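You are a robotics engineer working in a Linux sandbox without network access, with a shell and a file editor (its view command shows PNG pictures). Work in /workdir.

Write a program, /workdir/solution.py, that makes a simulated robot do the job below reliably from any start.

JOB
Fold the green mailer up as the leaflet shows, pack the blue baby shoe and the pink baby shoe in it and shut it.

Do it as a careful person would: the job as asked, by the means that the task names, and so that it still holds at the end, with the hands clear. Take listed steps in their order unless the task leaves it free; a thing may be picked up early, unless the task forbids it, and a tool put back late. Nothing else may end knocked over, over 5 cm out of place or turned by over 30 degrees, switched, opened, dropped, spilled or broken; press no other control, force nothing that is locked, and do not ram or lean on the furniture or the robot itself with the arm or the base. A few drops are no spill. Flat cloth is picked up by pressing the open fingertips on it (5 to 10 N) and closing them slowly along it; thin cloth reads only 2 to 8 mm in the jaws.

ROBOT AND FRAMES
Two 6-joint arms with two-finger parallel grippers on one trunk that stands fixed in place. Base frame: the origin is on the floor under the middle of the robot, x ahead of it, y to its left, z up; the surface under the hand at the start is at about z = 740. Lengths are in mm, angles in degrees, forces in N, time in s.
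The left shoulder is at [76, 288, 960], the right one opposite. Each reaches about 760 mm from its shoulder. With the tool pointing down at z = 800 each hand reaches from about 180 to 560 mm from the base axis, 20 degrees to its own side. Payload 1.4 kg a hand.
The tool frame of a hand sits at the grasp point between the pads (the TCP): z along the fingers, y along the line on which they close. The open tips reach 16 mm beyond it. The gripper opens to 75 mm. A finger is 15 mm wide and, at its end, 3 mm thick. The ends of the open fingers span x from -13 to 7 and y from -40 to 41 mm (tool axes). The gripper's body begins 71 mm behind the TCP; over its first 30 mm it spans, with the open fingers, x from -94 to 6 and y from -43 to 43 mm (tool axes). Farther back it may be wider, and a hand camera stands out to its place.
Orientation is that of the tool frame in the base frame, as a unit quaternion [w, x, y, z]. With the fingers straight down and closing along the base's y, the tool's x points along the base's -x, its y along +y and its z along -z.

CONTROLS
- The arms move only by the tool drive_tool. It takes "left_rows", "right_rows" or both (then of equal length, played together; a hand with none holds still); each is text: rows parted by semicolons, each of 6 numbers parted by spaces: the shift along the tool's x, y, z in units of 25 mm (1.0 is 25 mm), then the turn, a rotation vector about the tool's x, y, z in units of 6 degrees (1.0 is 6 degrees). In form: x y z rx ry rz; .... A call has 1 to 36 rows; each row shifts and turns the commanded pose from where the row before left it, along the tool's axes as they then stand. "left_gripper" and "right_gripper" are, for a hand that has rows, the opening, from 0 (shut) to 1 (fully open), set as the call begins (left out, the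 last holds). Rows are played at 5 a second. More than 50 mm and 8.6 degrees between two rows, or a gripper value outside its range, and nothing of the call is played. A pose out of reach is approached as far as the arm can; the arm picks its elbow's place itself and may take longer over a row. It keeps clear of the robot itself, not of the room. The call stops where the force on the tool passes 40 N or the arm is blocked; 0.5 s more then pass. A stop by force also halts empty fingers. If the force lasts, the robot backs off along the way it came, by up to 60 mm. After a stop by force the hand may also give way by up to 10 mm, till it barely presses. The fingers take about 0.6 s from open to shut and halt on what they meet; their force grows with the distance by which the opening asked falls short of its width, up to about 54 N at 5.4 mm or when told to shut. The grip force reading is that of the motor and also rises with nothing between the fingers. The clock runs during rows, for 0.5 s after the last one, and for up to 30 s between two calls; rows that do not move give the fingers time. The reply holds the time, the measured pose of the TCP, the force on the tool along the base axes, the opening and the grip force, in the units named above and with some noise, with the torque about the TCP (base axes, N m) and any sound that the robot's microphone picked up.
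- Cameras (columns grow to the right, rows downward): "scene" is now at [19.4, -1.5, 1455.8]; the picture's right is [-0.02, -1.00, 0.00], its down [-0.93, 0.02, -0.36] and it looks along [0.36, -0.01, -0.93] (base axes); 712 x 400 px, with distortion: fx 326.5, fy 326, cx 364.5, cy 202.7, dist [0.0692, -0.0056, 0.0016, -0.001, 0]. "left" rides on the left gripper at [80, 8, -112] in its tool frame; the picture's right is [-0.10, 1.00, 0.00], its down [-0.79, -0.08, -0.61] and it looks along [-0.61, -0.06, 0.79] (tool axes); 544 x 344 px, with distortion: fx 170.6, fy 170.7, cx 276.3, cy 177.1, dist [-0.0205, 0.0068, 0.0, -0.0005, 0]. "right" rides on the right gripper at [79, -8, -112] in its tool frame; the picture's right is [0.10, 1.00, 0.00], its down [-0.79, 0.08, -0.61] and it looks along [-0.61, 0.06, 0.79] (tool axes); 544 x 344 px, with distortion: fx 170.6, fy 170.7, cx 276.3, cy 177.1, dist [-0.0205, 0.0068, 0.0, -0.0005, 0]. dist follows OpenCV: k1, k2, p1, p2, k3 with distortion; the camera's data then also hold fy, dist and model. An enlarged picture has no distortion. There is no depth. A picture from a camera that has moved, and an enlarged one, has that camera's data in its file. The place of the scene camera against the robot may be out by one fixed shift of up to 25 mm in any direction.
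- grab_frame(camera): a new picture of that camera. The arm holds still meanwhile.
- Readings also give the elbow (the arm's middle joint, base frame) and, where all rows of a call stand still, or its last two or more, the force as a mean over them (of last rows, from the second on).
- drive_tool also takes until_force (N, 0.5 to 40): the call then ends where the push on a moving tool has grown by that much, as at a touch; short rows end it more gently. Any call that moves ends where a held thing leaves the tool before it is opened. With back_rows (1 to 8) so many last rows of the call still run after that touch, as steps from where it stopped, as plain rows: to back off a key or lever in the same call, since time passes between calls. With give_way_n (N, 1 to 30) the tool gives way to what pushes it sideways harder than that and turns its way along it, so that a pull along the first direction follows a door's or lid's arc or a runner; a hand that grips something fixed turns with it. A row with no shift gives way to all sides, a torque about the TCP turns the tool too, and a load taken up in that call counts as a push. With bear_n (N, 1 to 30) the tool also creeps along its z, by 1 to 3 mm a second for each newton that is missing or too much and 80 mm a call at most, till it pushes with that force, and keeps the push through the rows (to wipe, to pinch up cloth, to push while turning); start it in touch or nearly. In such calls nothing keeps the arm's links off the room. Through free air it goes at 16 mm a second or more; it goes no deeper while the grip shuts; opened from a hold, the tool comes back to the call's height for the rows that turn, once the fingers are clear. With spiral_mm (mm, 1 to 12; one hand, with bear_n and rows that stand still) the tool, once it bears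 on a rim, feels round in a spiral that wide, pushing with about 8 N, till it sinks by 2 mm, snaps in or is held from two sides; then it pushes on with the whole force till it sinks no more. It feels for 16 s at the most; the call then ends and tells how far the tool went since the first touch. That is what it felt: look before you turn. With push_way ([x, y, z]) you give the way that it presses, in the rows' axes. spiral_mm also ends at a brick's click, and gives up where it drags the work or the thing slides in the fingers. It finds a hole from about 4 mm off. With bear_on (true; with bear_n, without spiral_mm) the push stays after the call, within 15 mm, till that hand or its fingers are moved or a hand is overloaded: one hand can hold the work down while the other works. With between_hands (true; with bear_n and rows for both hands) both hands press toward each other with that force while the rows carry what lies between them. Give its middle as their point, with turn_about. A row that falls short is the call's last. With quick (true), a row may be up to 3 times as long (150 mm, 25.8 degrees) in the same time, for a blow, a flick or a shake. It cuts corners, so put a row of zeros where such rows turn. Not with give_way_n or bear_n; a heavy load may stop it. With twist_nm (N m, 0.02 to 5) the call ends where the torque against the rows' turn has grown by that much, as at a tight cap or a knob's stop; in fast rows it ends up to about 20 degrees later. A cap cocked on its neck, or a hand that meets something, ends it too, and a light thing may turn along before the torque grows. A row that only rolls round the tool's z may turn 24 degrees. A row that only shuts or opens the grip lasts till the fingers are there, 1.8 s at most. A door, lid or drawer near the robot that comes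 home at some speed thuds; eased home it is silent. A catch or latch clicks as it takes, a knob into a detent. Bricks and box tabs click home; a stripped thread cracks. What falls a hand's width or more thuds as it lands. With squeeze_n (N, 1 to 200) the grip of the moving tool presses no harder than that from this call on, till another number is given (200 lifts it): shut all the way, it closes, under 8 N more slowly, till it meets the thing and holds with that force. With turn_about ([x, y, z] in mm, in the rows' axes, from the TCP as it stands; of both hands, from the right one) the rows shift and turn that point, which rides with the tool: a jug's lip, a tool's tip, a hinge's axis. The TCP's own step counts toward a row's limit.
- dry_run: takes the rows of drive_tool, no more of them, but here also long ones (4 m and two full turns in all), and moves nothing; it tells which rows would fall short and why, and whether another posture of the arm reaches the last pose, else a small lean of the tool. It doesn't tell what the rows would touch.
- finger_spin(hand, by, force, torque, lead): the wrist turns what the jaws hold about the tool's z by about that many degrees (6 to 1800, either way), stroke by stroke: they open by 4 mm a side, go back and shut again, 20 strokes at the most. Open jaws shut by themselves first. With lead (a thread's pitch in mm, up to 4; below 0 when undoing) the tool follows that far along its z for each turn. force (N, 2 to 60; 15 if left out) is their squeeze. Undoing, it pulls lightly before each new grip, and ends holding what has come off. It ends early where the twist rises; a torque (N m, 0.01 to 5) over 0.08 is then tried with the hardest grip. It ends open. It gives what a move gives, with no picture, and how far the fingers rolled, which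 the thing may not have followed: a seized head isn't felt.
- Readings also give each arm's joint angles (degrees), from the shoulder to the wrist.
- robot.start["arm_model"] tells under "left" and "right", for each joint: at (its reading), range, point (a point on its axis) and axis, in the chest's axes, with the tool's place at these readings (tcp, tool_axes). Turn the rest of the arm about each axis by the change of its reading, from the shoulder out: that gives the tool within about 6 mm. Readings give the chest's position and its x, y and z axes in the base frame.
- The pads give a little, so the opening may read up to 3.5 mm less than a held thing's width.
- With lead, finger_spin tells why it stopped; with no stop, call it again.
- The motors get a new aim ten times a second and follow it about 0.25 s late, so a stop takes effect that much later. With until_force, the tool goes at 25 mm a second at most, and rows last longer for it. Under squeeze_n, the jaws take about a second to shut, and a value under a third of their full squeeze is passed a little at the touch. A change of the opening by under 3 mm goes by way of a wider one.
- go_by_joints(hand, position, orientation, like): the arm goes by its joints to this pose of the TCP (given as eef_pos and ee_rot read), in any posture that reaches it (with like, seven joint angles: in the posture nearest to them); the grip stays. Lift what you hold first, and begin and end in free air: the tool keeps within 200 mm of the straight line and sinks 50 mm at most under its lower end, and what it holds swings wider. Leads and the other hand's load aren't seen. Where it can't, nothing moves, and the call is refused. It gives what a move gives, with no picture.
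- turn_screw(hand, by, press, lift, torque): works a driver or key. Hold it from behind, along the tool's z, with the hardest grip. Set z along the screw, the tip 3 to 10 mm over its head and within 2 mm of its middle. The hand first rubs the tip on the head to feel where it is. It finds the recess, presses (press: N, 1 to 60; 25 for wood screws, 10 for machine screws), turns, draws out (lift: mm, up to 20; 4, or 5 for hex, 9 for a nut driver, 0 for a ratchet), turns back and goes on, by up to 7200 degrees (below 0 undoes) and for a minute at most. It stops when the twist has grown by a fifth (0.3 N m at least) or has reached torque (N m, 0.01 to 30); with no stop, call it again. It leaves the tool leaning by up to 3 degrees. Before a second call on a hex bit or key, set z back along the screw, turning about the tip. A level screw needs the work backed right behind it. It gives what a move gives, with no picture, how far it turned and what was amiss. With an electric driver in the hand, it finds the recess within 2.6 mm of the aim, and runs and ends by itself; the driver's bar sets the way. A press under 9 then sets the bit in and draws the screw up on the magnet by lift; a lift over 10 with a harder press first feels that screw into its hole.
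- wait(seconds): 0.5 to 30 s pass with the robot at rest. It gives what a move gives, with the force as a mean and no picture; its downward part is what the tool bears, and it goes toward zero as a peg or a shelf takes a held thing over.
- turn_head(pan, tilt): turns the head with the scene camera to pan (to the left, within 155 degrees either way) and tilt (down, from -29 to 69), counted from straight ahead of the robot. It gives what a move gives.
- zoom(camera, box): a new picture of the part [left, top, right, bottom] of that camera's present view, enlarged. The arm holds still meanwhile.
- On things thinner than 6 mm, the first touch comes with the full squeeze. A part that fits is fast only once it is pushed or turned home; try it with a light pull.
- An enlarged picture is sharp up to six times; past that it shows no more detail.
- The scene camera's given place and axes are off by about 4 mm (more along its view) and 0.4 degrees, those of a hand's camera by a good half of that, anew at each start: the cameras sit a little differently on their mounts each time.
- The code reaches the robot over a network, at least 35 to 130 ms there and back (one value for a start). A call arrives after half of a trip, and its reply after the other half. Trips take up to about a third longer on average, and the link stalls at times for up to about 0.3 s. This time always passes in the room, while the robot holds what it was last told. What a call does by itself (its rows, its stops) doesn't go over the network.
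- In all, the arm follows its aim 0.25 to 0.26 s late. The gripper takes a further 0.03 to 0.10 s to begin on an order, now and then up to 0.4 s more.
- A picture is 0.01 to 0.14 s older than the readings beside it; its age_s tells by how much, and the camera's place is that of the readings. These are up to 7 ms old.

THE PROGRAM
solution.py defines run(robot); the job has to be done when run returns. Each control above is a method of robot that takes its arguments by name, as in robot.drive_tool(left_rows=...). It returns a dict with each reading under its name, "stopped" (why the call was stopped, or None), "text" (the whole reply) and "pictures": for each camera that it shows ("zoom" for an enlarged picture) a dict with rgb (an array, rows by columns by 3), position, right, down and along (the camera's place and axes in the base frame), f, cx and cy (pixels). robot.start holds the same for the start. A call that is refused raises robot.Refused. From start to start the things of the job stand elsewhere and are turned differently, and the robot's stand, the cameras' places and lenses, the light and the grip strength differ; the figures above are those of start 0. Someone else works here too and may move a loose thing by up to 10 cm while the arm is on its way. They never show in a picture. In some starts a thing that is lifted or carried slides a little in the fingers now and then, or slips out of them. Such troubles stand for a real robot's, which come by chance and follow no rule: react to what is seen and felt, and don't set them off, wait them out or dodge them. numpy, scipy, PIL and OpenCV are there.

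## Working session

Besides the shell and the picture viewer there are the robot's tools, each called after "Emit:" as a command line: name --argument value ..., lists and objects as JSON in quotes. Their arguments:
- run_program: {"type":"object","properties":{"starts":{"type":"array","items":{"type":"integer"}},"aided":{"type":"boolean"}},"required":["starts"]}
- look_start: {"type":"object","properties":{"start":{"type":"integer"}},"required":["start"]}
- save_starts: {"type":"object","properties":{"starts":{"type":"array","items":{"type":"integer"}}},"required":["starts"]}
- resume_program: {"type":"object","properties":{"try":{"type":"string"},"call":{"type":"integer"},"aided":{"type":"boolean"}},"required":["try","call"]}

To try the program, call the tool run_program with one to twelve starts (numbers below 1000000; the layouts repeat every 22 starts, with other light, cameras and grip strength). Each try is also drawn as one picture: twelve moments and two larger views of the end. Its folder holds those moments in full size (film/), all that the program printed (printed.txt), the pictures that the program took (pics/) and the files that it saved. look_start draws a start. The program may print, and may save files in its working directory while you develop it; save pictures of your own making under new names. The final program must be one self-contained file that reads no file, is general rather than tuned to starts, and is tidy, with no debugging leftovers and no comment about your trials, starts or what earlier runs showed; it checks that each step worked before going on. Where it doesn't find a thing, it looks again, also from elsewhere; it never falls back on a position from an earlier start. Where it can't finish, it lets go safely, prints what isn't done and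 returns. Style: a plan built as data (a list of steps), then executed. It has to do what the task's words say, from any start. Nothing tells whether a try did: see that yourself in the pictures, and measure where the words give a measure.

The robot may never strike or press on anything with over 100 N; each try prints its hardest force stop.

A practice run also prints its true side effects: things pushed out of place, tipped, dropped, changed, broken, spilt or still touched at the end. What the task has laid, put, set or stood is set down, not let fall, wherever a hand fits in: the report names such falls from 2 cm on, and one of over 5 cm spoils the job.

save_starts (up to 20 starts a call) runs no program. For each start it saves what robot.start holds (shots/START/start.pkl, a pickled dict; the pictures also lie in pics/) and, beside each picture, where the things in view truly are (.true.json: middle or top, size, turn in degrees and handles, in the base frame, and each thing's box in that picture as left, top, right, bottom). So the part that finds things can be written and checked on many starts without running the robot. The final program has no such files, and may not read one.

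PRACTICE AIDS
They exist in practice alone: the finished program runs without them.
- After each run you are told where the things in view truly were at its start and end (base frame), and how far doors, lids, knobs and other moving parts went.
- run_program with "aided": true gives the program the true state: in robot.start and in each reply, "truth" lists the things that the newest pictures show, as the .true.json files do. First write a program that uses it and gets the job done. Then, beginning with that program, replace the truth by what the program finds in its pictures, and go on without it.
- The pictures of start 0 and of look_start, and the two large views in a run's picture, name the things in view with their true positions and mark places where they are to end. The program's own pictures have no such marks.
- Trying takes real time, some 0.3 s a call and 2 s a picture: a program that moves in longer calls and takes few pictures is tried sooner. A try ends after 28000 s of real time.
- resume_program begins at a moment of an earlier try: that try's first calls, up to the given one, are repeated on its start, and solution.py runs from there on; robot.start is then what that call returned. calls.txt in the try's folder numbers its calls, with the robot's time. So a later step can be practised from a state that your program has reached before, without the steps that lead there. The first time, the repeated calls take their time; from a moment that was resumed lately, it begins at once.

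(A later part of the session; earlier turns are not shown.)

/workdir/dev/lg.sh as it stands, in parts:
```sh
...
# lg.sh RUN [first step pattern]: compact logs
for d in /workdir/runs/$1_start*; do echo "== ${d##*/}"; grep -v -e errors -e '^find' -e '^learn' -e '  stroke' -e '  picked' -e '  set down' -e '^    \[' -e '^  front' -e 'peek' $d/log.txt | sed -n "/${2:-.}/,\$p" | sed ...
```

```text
Trouble in the step 'fold the right wall over the ears until it clicks': the right inner wall does not click home.
Trouble in the step 'fold the right wall over the ears until it clicks': the right inner wall does not click home.
Trouble in the step 'fold the right wall over the ears until it clicks': the right inner wall does not click home.
Trouble in the step 'fold the right wall over the ears until it clicks': the right inner wall does not click home.
gave up at 13

start 16: the program ran to its end; ended at 231 s after 168 calls; force stops 0; side effects: none; picture: runs/088_start16/film.png
truly, at the start (base frame, mm): green mailer middle [309.0, -39.0, 741.0], turned -54.0 degrees; blue baby shoe middle [331.0, 274.0, 768.0], turned -146.0 degrees; green mailer inside top [312.0, -37.0, 743.0], turned -54.0 degrees; pink baby shoe middle [367.0, -373.0, 768.0], turned -1.0 degrees; green mailer right outer wall middle [383.0, -140.0, 741.0], turned to 0.0 degrees (shut 90.0, open 0.0); green mailer right wall top middle [407.0, -172.0, 741.0], turned to 0.0 degrees (shut 90.0, open 0.0); green mailer right front ear middle [296.0, -189.0, 741.0], turned to -0.0 degrees (shut 90.0, open 0.0); green mailer right inner wall middle [430.0, -204.0, 741.0], turned to 0.0 degrees (shut 90.0, open 0.0); green mailer left back ear middle [322.0, 111.0, 741.0], turned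 to 0.0 degrees (shut 90.0, open 0.0); green mailer front wall middle [228.0, -98.0, 741.0], turned to 0.0 degrees (shut 90.0, open 0.0); green mailer right back ear middle [456.0, -72.0, 741.0], turned to 0.0 degrees (shut 90.0, open 0.0); green mailer left outer wall middle [235.0, 62.0, 741.0], turned to 0.0 degrees (shut 90.0, open 0.0); green mailer left wall top middle [212.0, 94.0, 741.0], turned to 0.0 degrees (shut 90.0, open 0.0); green mailer left lid wing middle [409.0, 163.0, 741.0], turned to 0.0 degrees (shut 90.0, open 0.0); green mailer back wall middle [390.0, 21.0, 741.0], turned to -0.0 degrees (shut 90.0, open 0.0); green mailer left inner wall middle [188.0, 126.0, 741.0], turned to 0.0 degrees (shut 90.0, open 0.0)
truly, at the end (base frame, mm): green mailer middle [309.0, -39.0, 741.0], turned -54.0 degrees; blue baby shoe middle [329.0, 272.0, 768.0], turned -145.0 degrees; green mailer inside top [312.0, -37.0, 743.0], turned -54.0 degrees; pink baby shoe middle [367.0, -373.0, 768.0], turned -1.0 degrees; yellow duster middle [305.0, -650.0, 757.0]; green mailer right front ear middle [296.0, -189.0, 741.0], turned to -0.0 degrees (shut 90.0, open 0.0); green mailer right inner wall middle [430.0, -204.0, 741.0], turned to 0.0 degrees (shut 90.0, open 0.0); green mailer right wall top middle [407.0, -172.0, 741.0], turned to 0.0 degrees (shut 90.0, open 0.0); green mailer left lid wing middle [409.0, 163.0, 741.0], turned to 0.0 degrees (shut 90.0, open 0.0); green mailer right outer wall middle [383.0, -140.0, 741.0], turned to 0.0 degrees (shut 90.0, open 0.0); green mailer left inner wall middle [188.0, 126.0, 741.0], turned to 0.0 degrees (shut 90.0, open 0.0); leaflet middle [654.0, -373.0, 873.0], turned -79.0 degrees; green mailer left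 back ear middle [322.0, 111.0, 741.0], turned to 0.0 degrees (shut 90.0, open 0.0); green mailer front wall middle [228.0, -98.0, 741.0], turned to 0.0 degrees (shut 90.0, open 0.0); green mailer left wall top middle [212.0, 94.0, 741.0], turned to 0.0 degrees (shut 90.0, open 0.0)
truly, parts that move: green mailer right outer wall turns from 90 (shut) to 0 (open) degrees: 0 at the start, 0 to 0 on the way, 0 at the end; green mailer right wall top turns from 90 (shut) to 0 (open) degrees: 0 at the start, 0 to 0 on the way, 0 at the end; green mailer right front ear turns from 90 (shut) to 0 (open) degrees: -0 at the start, -0 to -0 on the way, -0 at the end; green mailer right inner wall turns from 90 (shut) to 0 (open) degrees: 0 at the start, 0 to 0 on the way, 0 at the end; green mailer left back ear turns from 90 (shut) to 0 (open) degrees: 0 at the start, 0 to 0 on the way, 0 at the end; green mailer front wall turns from 90 (shut) to 0 (open) degrees: 0 at the start, 0 to 0 on the way, 0 at the end; green mailer right back ear turns from 90 (shut) to 0 (open) degrees: 0 at the start, 0 to 0 on the way, 0 at the end; green mailer left outer wall turns from 90 (shut) to 0 (open) degrees: 0 at the start, 0 to 0 on the way, 0 at the end
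Trouble in the step 'set aside the shoes that are in the way': there is no room to put the blue shoe aside.
Trouble in the step 'set aside the shoes that are in the way': there is no room to put the blue shoe aside.
Trouble in the step 'set aside the shoes that are in the way': there is no room to put the blue shoe aside.
Trouble in the step 'set aside the shoes that are in the way': there is no room to put the blue shoe aside.
gave up at 3

start 18: the program ran to its end; ended at 1347 s after 669 calls; force stops 0; side effects: none; picture: runs/088_start18/film.png
truly, at the start (base frame, mm): green mailer middle [408.0, 102.0, 741.0], turned -62.0 degrees; blue baby shoe middle [363.0, 413.0, 768.0], turned 168.0 degrees; green mailer inside top [412.0, 104.0, 743.0], turned -62.0 degrees; pink baby shoe middle [419.0, -274.0, 768.0], turned -178.0 degrees; yellow duster middle [405.0, -500.0, 757.0]; green mailer left inner wall middle [314.0, 283.0, 741.0], turned to 0.0 degrees (shut 90.0, open 0.0); green mailer left wall top middle [332.0, 248.0, 741.0], turned to 0.0 degrees (shut 90.0, open 0.0); green mailer left outer wall middle [351.0, 213.0, 741.0], turned to 0.0 degrees (shut 90.0, open 0.0); green mailer left back ear middle [444.0, 249.0, 741.0], turned to 0.0 degrees (shut 90.0, open 0.0); green mailer left front ear middle [268.0, 157.0, 741.0], turned to -0.0 degrees (shut 90.0, open 0.0); green mailer left lid wing middle [537.0, 287.0, 741.0], turned to 0.0 degrees (shut 90.0, open 0.0); green mailer back wall middle [498.0, 149.0, 741.0], turned to -0.0 degrees (shut 90.0, open 0.0); green mailer front wall middle [320.0, 56.0, 741.0], turned to 0.0 degrees (shut 90.0, open 0.0); green mailer lid middle [585.0, 194.0, 741.0],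 turned to -0.0 degrees (shut 90.0, open 0.0); green mailer right back ear middle [549.0, 47.0, 741.0], turned to 0.0 degrees (shut 90.0, open 0.0); green mailer tuck flap middle [670.0, 238.0, 741.0], turned to -0.0 degrees (shut 90.0, open 0.0)
truly, at the end (base frame, mm): green mailer middle [425.0, 8.0, 741.0], turned -81.0 degrees; blue baby shoe middle [451.0, 8.0, 771.0], turned 99.0 degrees; green mailer inside top [429.0, 9.0, 743.0], turned -81.0 degrees; pink baby shoe middle [404.0, 10.0, 771.0], turned -85.0 degrees; green mailer left lid wing middle [455.0, 94.0, 877.0], turned to 82.3 degrees (shut 90.0, open 0.0); green mailer left back ear middle [449.0, 98.0, 779.0], turned to 89.6 degrees (shut 90.0, open 0.0); green mailer left wall top middle [412.0, 92.0, 815.0], turned to 77.1 degrees (shut 90.0, open 0.0); green mailer left outer wall middle [411.0, 96.0, 778.0], turned to 89.7 degrees (shut 90.0, open 0.0); green mailer left inner wall middle [412.0, 89.0, 780.0], turned to 102.2 degrees (shut 90.0, open 0.0); green mailer lid middle [495.0, 19.0, 877.0], turned to 4.1 degrees (shut 90.0, open 0.0); green mailer back wall middle [491.0, 18.0, 778.0], turned to 85.4 degrees (shut 90.0, open 0.0); green mailer left front ear middle [374.0, 86.0, 779.0], turned to 89.6 degrees (shut 90.0, open 0.0); green mailer tuck flap middle [468.0, 15.0, 956.0], turned to 58.4 degrees (shut 90.0, open 0.0); green mailer right lid wing middle [480.0, -66.0, 877.0], turned to 81.1 degrees (shut 90.0, open 0.0); green mailer front wall middle [358.0, -2.0, 777.0], turned to 84.1 degrees (shut 90.0, open 0.0); green mailer right back ear middle [476.0, -70.0, 779.0], turned to 89.6 degrees (shut 90.0, open 0.0)
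truly, parts that move: green mailer left inner wall turns from 90 (shut) to 0 (open) degrees: 0 at the start, -0.2 to 137.3 on the way, 102.2 at the end; green mailer left wall top turns from 90 (shut) to 0 (open) degrees: 0 at the start, -0.4 to 80.5 on the way, 77.1 at the end; green mailer left outer wall turns from 90 (shut) to 0 (open) degrees: 0 at the start, -0.1 to 90.7 on the way, 89.7 at the end; green mailer left back ear turns from 90 (shut) to 0 (open) degrees: 0 at the start, -17.7 to 146.1 on the way, 89.6 at the end; green mailer left front ear turns from 90 (shut) to 0 (open) degrees: -0 at the start, -27.8 to 159.4 on the way, 89.6 at the end; green mailer left lid wing turns from 90 (shut) to 0 (open) degrees: 0 at the start, -10.8 to 139.5 on the way, 82.3 at the end; green mailer back wall turns from 90 (shut) to 0 (open) degrees: -0 at the start, -0.1 to 144.1 on the way, 85.4 at the end; green mailer front wall turns from 90 (shut) to 0 (open) degrees: 0 at the start, 0 to 148.3 on the way, 84.1 at the end
Trouble in the step 'lift the edge of the left inner flap': it measures left inner 2 degrees.
Trouble in the step 'lift the edge of the front flap': it measures front 6 degrees.
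Trouble in the step 'fold the tuck': it measures tuck 0 degrees.
Trouble in the step 'fold the tuck': it measures tuck -0 degrees.
gave up at 19
Trouble in the step 'shut the lid': it measures lid 7 degrees.
Trouble in the step 'shut the lid': it measures lid 7 degrees.
gave up at 20

start 19: the program ran to its end; ended at 1509 s after 738 calls; force stops 0; side effects: none; picture: runs/088_start19/film.png
truly, at the start (base frame, mm): green mailer middle [459.0, 28.0, 741.0], turned 32.0 degrees; blue baby shoe middle [581.0, 346.0, 768.0], turned -69.0 degrees; green mailer inside top [457.0, 31.0, 743.0], turned 32.0 degrees; pink baby shoe middle [466.0, -256.0, 768.0], turned -68.0 degrees; green mailer left inner wall middle [287.0, -81.0, 741.0], turned to 0.0 degrees (shut 90.0, open 0.0); green mailer left wall top middle [320.0, -60.0, 741.0], turned to 0.0 degrees (shut 90.0, open 0.0); green mailer left outer wall middle [353.0, -39.0, 741.0], turned to 0.0 degrees (shut 90.0, open 0.0); green mailer left front ear middle [416.0, -117.0, 741.0], turned to -0.0 degrees (shut 90.0, open 0.0); green mailer left back ear middle [310.0, 51.0, 741.0], turned to 0.0 degrees (shut 90.0, open 0.0); green mailer front wall middle [513.0, -57.0, 741.0], turned to 0.0 degrees (shut 90.0, open 0.0); green mailer back wall middle [405.0, 113.0, 741.0], turned to -0.0 degrees (shut 90.0, open 0.0); green mailer left lid wing middle [264.0, 141.0, 741.0], turned to 0.0 degrees (shut 90.0, open 0.0); green mailer tuck flap middle [302.0, 277.0, 741.0], turned to -0.0 degrees (shut 90.0, open 0.0); green mailer lid middle [353.0, 196.0, 741.0], turned to -0.0 degrees (shut 90.0, open 0.0); green mailer right front ear middle [608.0, 4.0, 741.0], turned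 to -0.0 degrees (shut 90.0, open 0.0); green mailer right outer wall middle [565.0, 94.0, 741.0], turned to 0.0 degrees (shut 90.0, open 0.0)
truly, at the end (base frame, mm): green mailer middle [400.0, 7.0, 741.0], turned -84.0 degrees; blue baby shoe middle [429.0, 9.0, 771.0], turned 97.0 degrees; green mailer inside top [404.0, 7.0, 743.0], turned -84.0 degrees; pink baby shoe middle [376.0, 3.0, 771.0], turned 93.0 degrees; yellow duster middle [405.0, -600.0, 757.0]; green mailer left lid wing middle [443.0, 91.0, 879.0], turned to 85.0 degrees (shut 90.0, open 0.0); green mailer left wall top middle [392.0, 92.0, 815.0], turned to 77.4 degrees (shut 90.0, open 0.0); green mailer left front ear middle [356.0, 88.0, 777.0], turned to 89.6 degrees (shut 90.0, open 0.0); green mailer left outer wall middle [392.0, 95.0, 778.0], turned to 89.7 degrees (shut 90.0, open 0.0); green mailer left inner wall middle [392.0, 88.0, 780.0], turned to 101.9 degrees (shut 90.0, open 0.0); green mailer left back ear middle [431.0, 96.0, 780.0], turned to 89.6 degrees (shut 90.0, open 0.0); green mailer right wall top middle [409.0, -78.0, 815.0], turned to 76.8 degrees (shut 90.0, open 0.0); green mailer right front ear middle [373.0, -81.0, 777.0], turned to 89.6 degrees (shut 90.0, open 0.0); green mailer right lid wing middle [462.0, -75.0, 879.0], turned to 66.6 degrees (shut 90.0, open 0.0)
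truly, parts that move: green mailer left inner wall turns from 90 (shut) to 0 (open) degrees: 0 at the start, 0 to 137.5 on the way, 101.9 at the end; green mailer left wall top turns from 90 (shut) to 0 (open) degrees: 0 at the start, -0.1 to 80.8 on the way, 77.4 at the end; green mailer left outer wall turns from 90 (shut) to 0 (open) degrees: 0 at the start, -0.1 to 90.4 on the way, 89.7 at the end; green mailer left front ear turns from 90 (shut) to 0 (open) degrees: -0 at the start, -27.6 to 153.4 on the way, 89.6 at the end; green mailer left back ear turns from 90 (shut) to 0 (open) degrees: 0 at the start, -14.9 to 149.1 on the way, 89.6 at the end; green mailer front wall turns from 90 (shut) to 0 (open) degrees: 0 at the start, 0 to 147.9 on the way, 88.5 at the end; green mailer back wall turns from 90 (shut) to 0 (open) degrees: -0 at the start, -0.1 to 143.2 on the way, 83.8 at the end; green mailer left lid wing turns from 90 (shut) to 0 (open) degrees: 0 at the start, -11.1 to 143.9 on the way, 85 at the end
Trouble in the step 'lift the edge of the left inner flap': it measures left inner 3 degrees.
Trouble in the step 'lift the edge of the front flap': a move was cut short (left hand out of reach, approached as far as the arm can: row 1 (row 1: the arm would meet the other arm; short by 10.0 mm and 0.0 degrees)).
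Trouble in the step 'lift the edge of the front flap': a move was cut short (left hand out of reach, approached as far as the arm can: row 1 (row 1: the arm would meet the other arm; short by 4.0 mm and 0.0 degrees)).
Trouble in the step 'fold the tuck': it measures tuck 0 degrees.
Trouble in the step 'fold the tuck': it measures tuck -0 degrees.
gave up at 19

start 20: the program ran to its end; ended at 1636 s after 870 calls; force stops 0; side effects: none; picture: runs/088_start20/film.png
truly, at the start (base frame, mm): green mailer middle [434.0, 79.0, 741.0], turned -127.0 degrees; blue baby shoe middle [398.0, 382.0, 768.0], turned -44.0 degrees; green mailer inside top [437.0, 77.0, 743.0], turned -127.0 degrees; pink baby shoe middle [382.0, -453.0, 768.0], turned -103.0 degrees; yellow duster middle [355.0, -600.0, 757.0]; green mailer front wall middle [354.0, 139.0, 742.0], turned to 0.0 degrees (shut 90.0, open 0.0); green mailer left front ear middle [423.0, 230.0, 742.0], turned to -0.0 degrees (shut 90.0, open 0.0); green mailer right front ear middle [286.0, 48.0, 742.0], turned to -0.0 degrees (shut 90.0, open 0.0); green mailer left outer wall middle [509.0, 179.0, 742.0], turned to 0.0 degrees (shut 90.0, open 0.0); green mailer left wall top middle [533.0, 211.0, 742.0], turned to 0.0 degrees (shut 90.0, open 0.0); green mailer left inner wall middle [556.0, 243.0, 742.0], turned to 0.0 degrees (shut 90.0, open 0.0); green mailer right outer wall middle [359.0, -21.0, 741.0], turned to -0.0 degrees (shut 90.0, open 0.0); green mailer back wall middle [515.0, 19.0, 742.0], turned to 0.0 degrees (shut 90.0, open 0.0); green mailer right wall top middle [335.0, -53.0, 741.0], turned to 0.0 degrees (shut 90.0, open 0.0); green mailer left back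 ear middle [582.0, 111.0, 742.0], turned to 0.0 degrees (shut 90.0, open 0.0); leaflet middle [653.0, -386.0, 873.0], turned -73.0 degrees
truly, at the end (base frame, mm): green mailer middle [529.0, 229.0, 741.0], turned -10.0 degrees; blue baby shoe middle [502.0, 220.0, 760.0], turned -12.0 degrees; green mailer inside top [529.0, 233.0, 743.0], turned -10.0 degrees; pink baby shoe middle [382.0, -453.0, 768.0], turned -103.0 degrees; green mailer left lid wing middle [438.0, 320.0, 877.0], turned to 2.7 degrees (shut 90.0, open 0.0); yellow duster middle [355.0, -600.0, 757.0]; green mailer tuck flap middle [543.0, 310.0, 971.0], turned to -0.4 degrees (shut 90.0, open 0.0); green mailer left wall top middle [445.0, 243.0, 815.0], turned to 81.3 degrees (shut 90.0, open 0.0); green mailer left back ear middle [451.0, 281.0, 779.0], turned to 89.5 degrees (shut 90.0, open 0.0); green mailer lid middle [542.0, 303.0, 876.0], turned to 0.7 degrees (shut 90.0, open 0.0); green mailer left outer wall middle [441.0, 244.0, 778.0], turned to 89.7 degrees (shut 90.0, open 0.0); green mailer left inner wall middle [448.0, 243.0, 780.0], turned to 98.1 degrees (shut 90.0, open 0.0); green mailer left front ear middle [439.0, 208.0, 777.0], turned to 89.6 degrees (shut 90.0, open 0.0); green mailer back wall middle [540.0, 295.0, 778.0], turned to 84.8 degrees (shut 90.0, open 0.0); leaflet middle [659.0, -383.0, 873.0], turned -75.0 degrees; green mailer right lid wing middle [645.0, 286.0, 877.0], turned to -1.0 degrees (shut 90.0, open 0.0)
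truly, parts that move: green mailer front wall turns from 90 (shut) to 0 (open) degrees: 0 at the start, 0 to 148.5 on the way, 88.9 at the end; green mailer left front ear turns from 90 (shut) to 0 (open) degrees: -0 at the start, -27.8 to 154.9 on the way, 89.6 at the end; green mailer right front ear turns from 90 (shut) to 0 (open) degrees: -0 at the start, -27.8 to 158 on the way, 89.6 at the end; green mailer left outer wall turns from 90 (shut) to 0 (open) degrees: 0 at the start, -0.1 to 90.4 on the way, 89.7 at the end; green mailer left wall top turns from 90 (shut) to 0 (open) degrees: 0 at the start, -0.3 to 81.8 on the way, 81.3 at the end; green mailer left inner wall turns from 90 (shut) to 0 (open) degrees: 0 at the start, 0 to 137.4 on the way, 98.1 at the end; green mailer right outer wall turns from 90 (shut) to 0 (open) degrees: -0 at the start, -0.1 to 90.4 on the way, 89.8 at the end; green mailer back wall turns from 90 (shut) to 0 (open) degrees: 0 at the start, 0 to 144.2 on the way, 84.8 at the end
Trouble in the step 'set aside the shoes that are in the way': the fingers shut beside the blue shoe.
Trouble in the step 'lift the edge of the front flap': it measures front 4 degrees.
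Trouble in the step 'pack the blue shoe': the blue shoe does not show in the box.
Trouble in the step 'pack the blue shoe': the thing slipped out of the fingers.
Trouble in the step 'pack the blue shoe': the thing slipped out of the fingers.
Trouble in the step 'keep the mailer in its place': a move was cut short (left hand out of reach, approached as far as the arm can: row 1 (row 1: the arm would meet the robot's body; short by 4.0 mm and 0.0 degrees)).
gave up at 15
Trouble in the step 'keep the mailer in its place': the right hand cannot reach [477. 151. 849.].
Trouble in the step 'keep the mailer in its place': the right hand cannot reach [467. 133. 855.].
Trouble in the step 'keep the mailer in its place': the right hand cannot reach [466. 133. 855.].
Trouble in the step 'keep the mailer in its place': the right hand cannot reach [466. 133. 855.].
gave up at 16
Trouble in the step 'keep the mailer in its place': the right hand cannot reach [467. 134. 855.].
Trouble in the step 'keep the mailer in its place': the right hand cannot reach [466. 134. 855.].
gave up at 17
Trouble in the step 'keep the mailer in its place': the right hand cannot reach [457. 144. 856.].
Trouble in the step 'keep the mailer in its place': the right hand cannot reach [466. 133. 855.].
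gave up at 18
Trouble in the step 'keep the mailer in its place': the right hand cannot reach [464. 134. 855.].
Trouble in the step 'keep the mailer in its place': the right hand cannot reach [467. 129. 855.].
gave up at 19
Trouble in the step 'shut the lid': the left hand cannot reach [491. 388. 860.].
Trouble in the step 'shut the lid': the left hand cannot reach [490. 388. 860.].
gave up at 20

start 21: the program ran to its end; ended at 1497 s after 738 calls; force stops 0; side effects: none; picture: runs/088_start21/film.png
truly, at the start (base frame, mm): green mailer middle [362.0, 69.0, 741.0], turned -155.0 degrees; blue baby shoe middle [347.0, 343.0, 768.0], turned 142.0 degrees; green mailer inside top [364.0, 66.0, 743.0], turned -155.0 degrees; pink baby shoe middle [317.0, -364.0, 768.0], turned -125.0 degrees; green mailer front wall middle [320.0, 160.0, 741.0], turned to 0.0 degrees (shut 90.0, open 0.0); green mailer left front ear middle [423.0, 208.0, 741.0], turned to -0.0 degrees (shut 90.0, open 0.0); yellow duster middle [355.0, -600.0, 757.0]; green mailer right front ear middle [217.0, 111.0, 741.0], turned to -0.0 degrees (shut 90.0, open 0.0); green mailer left outer wall middle [475.0, 122.0, 741.0], turned to 0.0 degrees (shut 90.0, open 0.0); green mailer left wall top middle [511.0, 139.0, 741.0], turned to 0.0 degrees (shut 90.0, open 0.0); green mailer right outer wall middle [249.0, 16.0, 741.0], turned to -0.0 degrees (shut 90.0, open 0.0); green mailer left inner wall middle [547.0, 156.0, 741.0], turned to 0.0 degrees (shut 90.0, open 0.0); green mailer back wall middle [405.0, -22.0, 741.0], turned to -0.0 degrees (shut 90.0, open 0.0); green mailer right wall top middle [213.0, -1.0, 741.0], turned to -0.0 degrees (shut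 90.0, open 0.0); green mailer left back ear middle [507.0, 28.0, 741.0], turned to 0.0 degrees (shut 90.0, open 0.0); green mailer right lid wing middle [352.0, -156.0, 741.0], turned to 0.0 degrees (shut 90.0, open 0.0)
truly, at the end (base frame, mm): green mailer middle [406.0, 21.0, 741.0], turned -81.0 degrees; blue baby shoe middle [431.0, 23.0, 771.0], turned 101.0 degrees; green mailer inside top [410.0, 22.0, 743.0], turned -81.0 degrees; pink baby shoe middle [385.0, 22.0, 771.0], turned -84.0 degrees; yellow duster middle [355.0, -600.0, 757.0]; green mailer left lid wing middle [433.0, 106.0, 877.0], turned to 85.0 degrees (shut 90.0, open 0.0); green mailer left wall top middle [393.0, 105.0, 815.0], turned to 77.2 degrees (shut 90.0, open 0.0); green mailer left front ear middle [356.0, 99.0, 778.0], turned to 89.6 degrees (shut 90.0, open 0.0); green mailer left outer wall middle [392.0, 108.0, 778.0], turned to 89.7 degrees (shut 90.0, open 0.0); green mailer left inner wall middle [393.0, 102.0, 780.0], turned to 102.1 degrees (shut 90.0, open 0.0); green mailer left back ear middle [429.0, 111.0, 778.0], turned to 89.6 degrees (shut 90.0, open 0.0); green mailer right front ear middle [384.0, -69.0, 778.0], turned to 89.6 degrees (shut 90.0, open 0.0); green mailer right wall top middle [420.0, -63.0, 815.0], turned to 75.3 degrees (shut 90.0, open 0.0); leaflet middle [677.0, -356.0, 873.0], turned -102.0 degrees; green mailer right lid wing middle [460.0, -54.0, 877.0], turned to 76.5 degrees (shut 90.0, open 0.0)
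truly, parts that move: green mailer front wall turns from 90 (shut) to 0 (open) degrees: 0 at the start, 0 to 145.9 on the way, 87.1 at the end; green mailer left front ear turns from 90 (shut) to 0 (open) degrees: -0 at the start, -21.8 to 156.7 on the way, 89.6 at the end; green mailer right front ear turns from 90 (shut) to 0 (open) degrees: -0 at the start, -21.8 to 155.7 on the way, 89.6 at the end; green mailer left outer wall turns from 90 (shut) to 0 (open) degrees: 0 at the start, -0.1 to 90.4 on the way, 89.7 at the end; green mailer left wall top turns from 90 (shut) to 0 (open) degrees: 0 at the start, -0.3 to 80.2 on the way, 77.2 at the end; green mailer right outer wall turns from 90 (shut) to 0 (open) degrees: -0 at the start, -0.1 to 90.4 on the way, 89.8 at the end; green mailer left inner wall turns from 90 (shut) to 0 (open) degrees: 0 at the start, 0 to 137.3 on the way, 102.1 at the end; green mailer back wall turns from 90 (shut) to 0 (open) degrees: -0 at the start, -0.1 to 144.2 on the way, 86.8 at the end
Trouble in the step 'lift the edge of the front flap': it measures front 7 degrees.
Trouble in the step 'pack the blue shoe': the fingers shut beside the blue shoe.
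Trouble in the step 'fold the tuck': it measures tuck -0 degrees.
Trouble in the step 'fold the tuck': it measures tuck -3 degrees.
gave up at 19
Trouble in the step 'shut the lid': it measures lid 6 degrees.
Trouble in the step 'shut the lid': it measures lid 2 degrees.
gave up at 20
```

```bash
cd /workdir/dev; for d in ../runs/088_start*; do echo "== ${d##*/}"; grep -e FAILED $d/log.txt | sed -E 's/lift the edge of the /pry /; s/ the / /g; s/a move was cut short //; s/, approached as far as arm can//' | tr -s ' ' | cut -c8-190; done
```

```text
== 088_start10
 pry front flap :: it measures front 3 degrees [] [197 332s] 405,12,-90 d(9,-1,0) fro=3/2
 fold tuck :: it measures tuck 0 degrees [] [576 1259s] 417,13,-88 d(9,-1,1) lid=22/1 tuc=0/76 Rwin=101/90 Lwin=101/82
 fold tuck :: it measures tuck 9 degrees [] [602 1315s] 416,14,-89 d(10,-1,1) tuc=9/85
 shut lid :: it measures lid 1 degrees [] [638 1378s] 416,10,-87 d(9,-1,0) lid=1/0 tuc=90/55 Rwin=101/72 Rinn=90/104
 shut lid :: it measures lid 1 degrees [] [669 1430s] 417,9,-86 d(9,-0,1)
== 088_start11
 pry right inner flap :: it measures right inner 2 degrees [] [140 239s] 405,12,-91 d(5,4,-0) Rinn=2/3
 lift back wall :: (stopped in row 6 (left hand): force on tool passed its limit at 40 N (the readings are from after stop); command ['lift_back:1279', 'move:388', 'g:1775', 'move_tog
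 fold tuck :: left hand cannot reach [522. 121. 792.] ['take_hold:1092', 'back_up:1139', 'travel:479', 'move:388', 'g:1775', 'move_together:396', 'follow:411'] [594 1256s] 415,15,-93 
 fold tuck :: left hand cannot reach [521. 122. 792.] ['take_hold:1092', 'back_up:1139', 'travel:479', 'move:388', 'g:1775', 'move_together:396', 'follow:411'] [606 1275s] 413,17,-93 
 shut lid :: left hand cannot reach [521. 122. 792.] ['take_hold:1092', 'back_up:1139', 'travel:479', 'move:388', 'g:1775', 'move_together:396', 'follow:411'] [618 1294s] 413,17,-93 d
 shut lid :: left hand cannot reach [521. 122. 792.] ['take_hold:1092', 'back_up:1139', 'travel:479', 'move:388', 'g:1775', 'move_together:396', 'follow:411'] [630 1312s] 413,17,-93 d
== 088_start15
 pry right inner flap :: it measures right inner 2 degrees [] [135 222s] 382,0,-90 d(-11,-7,0)
 pry front flap :: it measures front 6 degrees [] [232 374s] 383,5,-91 d(-11,-6,-1) fro=6/5
 fold right wall over ears until it clicks :: right inner wall does not click home [] [451 911s] 383,7,-91 d(-11,-6,-0) Rtop=45/1
 fold right wall over ears until it clicks :: right inner wall does not click home [] [548 1068s] 374,5,-94 d(-10,-6,0) Rout=4/4
 fold right wall over ears until it clicks :: right inner wall does not click home [] [663 1251s] 381,-3,-91 d(-11,-6,0) Rout=5/4
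 fold right wall over ears until it clicks :: right inner wall does not click home [] [778 1433s] 385,1,-91 d(-10,-6,-0) Rout=4/4
== 088_start16
 set aside shoes that are in way :: there is no room to put blue shoe aside ['clear_way:1189', 'set_aside:1487'] [61 98s] 306,-41,-53 d(-3,-2,1)
 set aside shoes that are in way :: there is no room to put blue shoe aside ['clear_way:1189', 'set_aside:1487'] [89 134s] 306,-41,-53 d(-3,-2,1)
 set aside shoes that are in way :: there is no room to put blue shoe aside ['clear_way:1189', 'set_aside:1487'] [117 170s] 306,-41,-53 d(-3,-2,1)
 set aside shoes that are in way :: there is no room to put blue shoe aside ['clear_way:1189', 'set_aside:1487'] [146 207s] 306,-41,-53 d(-3,-2,1)
== 088_start18
 pry left inner flap :: it measures left inner 2 degrees [] [146 234s] 409,5,-89 d(10,-6,1)
 pry front flap :: it measures front 6 degrees [] [216 345s] 409,8,-90 d(9,-6,1) fro=6/6
 fold tuck :: it measures tuck 0 degrees [] [572 1176s] 417,12,-87 d(10,-6,1) lid=19/2 tuc=0/77 Rwin=95/90 Lwin=98/82
 fold tuck :: it measures tuck -0 degrees [] [598 1231s] 417,13,-87 d(10,-5,1) lid=24/1 tuc=-0/82
 shut lid :: it measures lid 7 degrees [] [634 1289s] 430,-3,-81 d(9,-6,1) lid=7/4 tuc=90/49 Rwin=95/81
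 shut lid :: it measures lid 7 degrees [] [665 1338s] 435,2,-81 d(10,-6,0)
== 088_start19
 pry left inner flap :: it measures left inner 3 degrees [] [195 333s] 395,24,-89 d(-5,14,-0) Linn=3/3
 pry front flap :: (left hand out of reach: row 1 (row 1: arm would meet other arm; short by 10.0 mm and 0 ['withdraw:1085', 'follow:422'] [263 445s] 395,25,-89 d(-5,14,0)
 pry front flap :: (left hand out of reach: row 1 (row 1: arm would meet other arm; short by 4.0 mm and 0. ['withdraw:1085', 'follow:422'] [298 502s] 395,27,-90 d(-5,14,0) fro=5/4
 fold tuck :: it measures tuck 0 degrees [] [671 1383s] 405,25,-88 d(-4,14,1) bac=86/84 lid=19/1 tuc=0/78 Rwin=98/83 Lwin=89/85
 fold tuck :: it measures tuck -0 degrees [] [697 1438s] 404,25,-88 d(-5,14,1) bac=89/84 lid=13/1 tuc=-0/47 Lwin=104/85
== 088_start20
 set aside shoes that are in way :: fingers shut beside blue shoe ['clear_way:1189', 'g:1775'] [61 104s] 434,83,-127 d(0,4,0)
 pry front flap :: it measures front 4 degrees [] [229 380s] 387,96,-90 d(0,5,-0) fro=4/3
 pack blue shoe :: blue shoe does not show in box [] [497 1064s] 394,97,-91 d(2,4,-0) LBear=90/90 Lwin=-1/-2 Lout=90/90
 pack blue shoe :: thing slipped out of fingers ['pack:1512', 'bring_beside:1502', 'travel:479', 'move:388', 'g:1775', 'move_together:396', 'follow:422'] [525 1100s] 393,97,-91 d(0,4,
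 pack blue shoe :: thing slipped out of fingers ['pack:1512', 'bring_beside:1502', 'travel:479', 'move:388', 'g:1775', 'move_together:396', 'follow:422'] [598 1226s] 388,92,-90 d(2,5,
 keep mailer in its place :: (left hand out of reach: row 1 (row 1: arm would meet robot's body; short by 4.0 mm and ['centre:1238', 'take_hold:1092', 'clamp:1128', 'move:388', 'g:177
 keep mailer in its place :: right hand cannot reach [477. 151. 849.] ['centre:1238', 'take_hold:1092', 'clamp:1126', 'travel:479', 'move:388', 'g:1775', 'move_together:396', 'follow:
 keep mailer in its place :: right hand cannot reach [467. 133. 855.] ['centre:1238', 'take_hold:1092', 'clamp:1126', 'travel:479', 'move:388', 'g:1775', 'move_together:396', 'follow:
 keep mailer in its place :: right hand cannot reach [466. 133. 855.] ['centre:1238', 'take_hold:1092', 'clamp:1126', 'travel:479', 'move:388', 'g:1775', 'move_together:396', 'follow:
 keep mailer in its place :: right hand cannot reach [466. 133. 855.] ['centre:1238', 'take_hold:1092', 'clamp:1126', 'travel:479', 'move:388', 'g:1775', 'move_together:396', 'follow:
 keep mailer in its place :: right hand cannot reach [467. 134. 855.] ['centre:1238', 'take_hold:1092', 'clamp:1126', 'travel:479', 'move:388', 'g:1775', 'move_together:396', 'follow:
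 keep mailer in its place :: right hand cannot reach [466. 134. 855.] ['centre:1238', 'take_hold:1092', 'clamp:1126', 'travel:479', 'move:388', 'g:1775', 'move_together:396', 'follow:
 keep mailer in its place :: right hand cannot reach [457. 144. 856.] ['centre:1238', 'take_hold:1092', 'clamp:1126', 'travel:479', 'move:388', 'g:1775', 'move_together:396', 'follow:
 keep mailer in its place :: right hand cannot reach [466. 133. 855.] ['centre:1238', 'take_hold:1092', 'clamp:1126', 'travel:479', 'move:388', 'g:1775', 'move_together:396', 'follow:
 keep mailer in its place :: right hand cannot reach [464. 134. 855.] ['centre:1238', 'take_hold:1092', 'clamp:1126', 'travel:479', 'move:388', 'g:1775', 'move_together:396', 'follow:
 keep mailer in its place :: right hand cannot reach [467. 129. 855.] ['centre:1238', 'take_hold:1092', 'clamp:1126', 'travel:479', 'move:388', 'g:1775', 'move_together:396', 'follow:
 shut lid :: left hand cannot reach [491. 388. 860.] ['take_hold:1092', 'back_up:1139', 'travel:479', 'move:388', 'g:1775', 'move_together:396', 'follow:411'] [844 1601s] 520,295,-105
 shut lid :: left hand cannot reach [490. 388. 860.] ['take_hold:1092', 'back_up:1139', 'travel:479', 'move:388', 'g:1775', 'move_together:396', 'follow:411'] [856 1619s] 519,293,-105
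== 088_start21
 pry front flap :: it measures front 7 degrees [] [232 387s] 405,16,-92 d(7,-9,-1) fro=7/7
 pack blue shoe :: fingers shut beside blue shoe ['pack:1508', 'g:1775'] [495 1052s] 411,19,-91 d(10,-9,-1) LBear=90/90 Lwin=-1/-2 Lout=89/90
 fold tuck :: it measures tuck -0 degrees [] [638 1318s] 415,20,-89 d(8,-9,-1) bac=87/84 lid=17/1 tuc=-0/76 Rwin=104/80 Lwin=89/85
 fold tuck :: it measures tuck -3 degrees [] [664 1373s] 414,20,-88 d(8,-8,-0) bac=93/84 lid=8/1 tuc=-3/49 Rwin=98/80 Lwin=101/85
 shut lid :: it measures lid 6 degrees [] [701 1436s] 408,17,-84 d(8,-8,0) bac=95/87 lid=6/4 tuc=90/51 Rwin=98/76
 shut lid :: it measures lid 2 degrees [] [732 1485s] 414,13,-81 d(8,-8,0) lid=2/4
== 088_start6
 pry left inner flap :: it measures left inner 2 degrees [] [150 254s] 400,8,-90 d(-2,5,0) Linn=2/3
 pry front flap :: it measures front 6 degrees [] [221 369s] 400,11,-91 d(-2,6,0) fro=6/6
 fold tuck :: it measures tuck 0 degrees [] [591 1245s] 411,14,-88 d(-1,6,1) lid=19/2 tuc=0/77 Rwin=98/91 Rinn=90/104 Lwin=89/86
 fold tuck :: it measures tuck 0 degrees [] [617 1300s] 411,15,-88 d(-0,7,1) tuc=0/82
 shut lid :: it measures lid 8 degrees [] [652 1359s] 421,4,-83 d(-1,7,1) lid=8/4 tuc=90/51 Rwin=98/78
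 shut lid :: it measures lid 8 degrees [] [684 1410s] 424,3,-83 d(-1,7,0) Rwin=98/74
== 088_start7
 pry left inner flap :: it measures left inner 2 degrees [] [167 267s] 406,12,-89 d(11,-2,-0) Linn=2/3
 pry front flap :: it measures front 6 degrees [] [240 382s] 407,15,-91 d(10,-2,-1) fro=6/5
 pack blue shoe :: fingers shut beside blue shoe ['pack:1508', 'g:1775'] [502 1037s] 411,16,-91 d(10,-4,-1) LFear=90/90 Lout=89/90
 pack blue shoe :: thing slipped out of fingers ['pack:1515', 'move:388', 'g:1775', 'move_together:396', 'follow:422'] [529 1072s] 412,17,-91 d(11,-3,-1)
 fold tuck :: it measures tuck 0 degrees [] [671 1346s] 419,18,-88 d(11,-3,-0) lid=22/1 tuc=0/74 Rwin=101/73 Lwin=89/86
 fold tuck :: it measures tuck 3 degrees [] [695 1398s] 418,19,-89 d(11,-2,0) tuc=3/83
 shut lid :: it measures lid 2 degrees [] [731 1457s] 414,16,-88 d(11,-2,-0) bac=90/86 lid=2/0 tuc=90/57 Rwin=101/58
 shut lid :: it measures lid 2 degrees [] [763 1506s] 414,15,-88 d(10,-2,0) tuc=90/61
```

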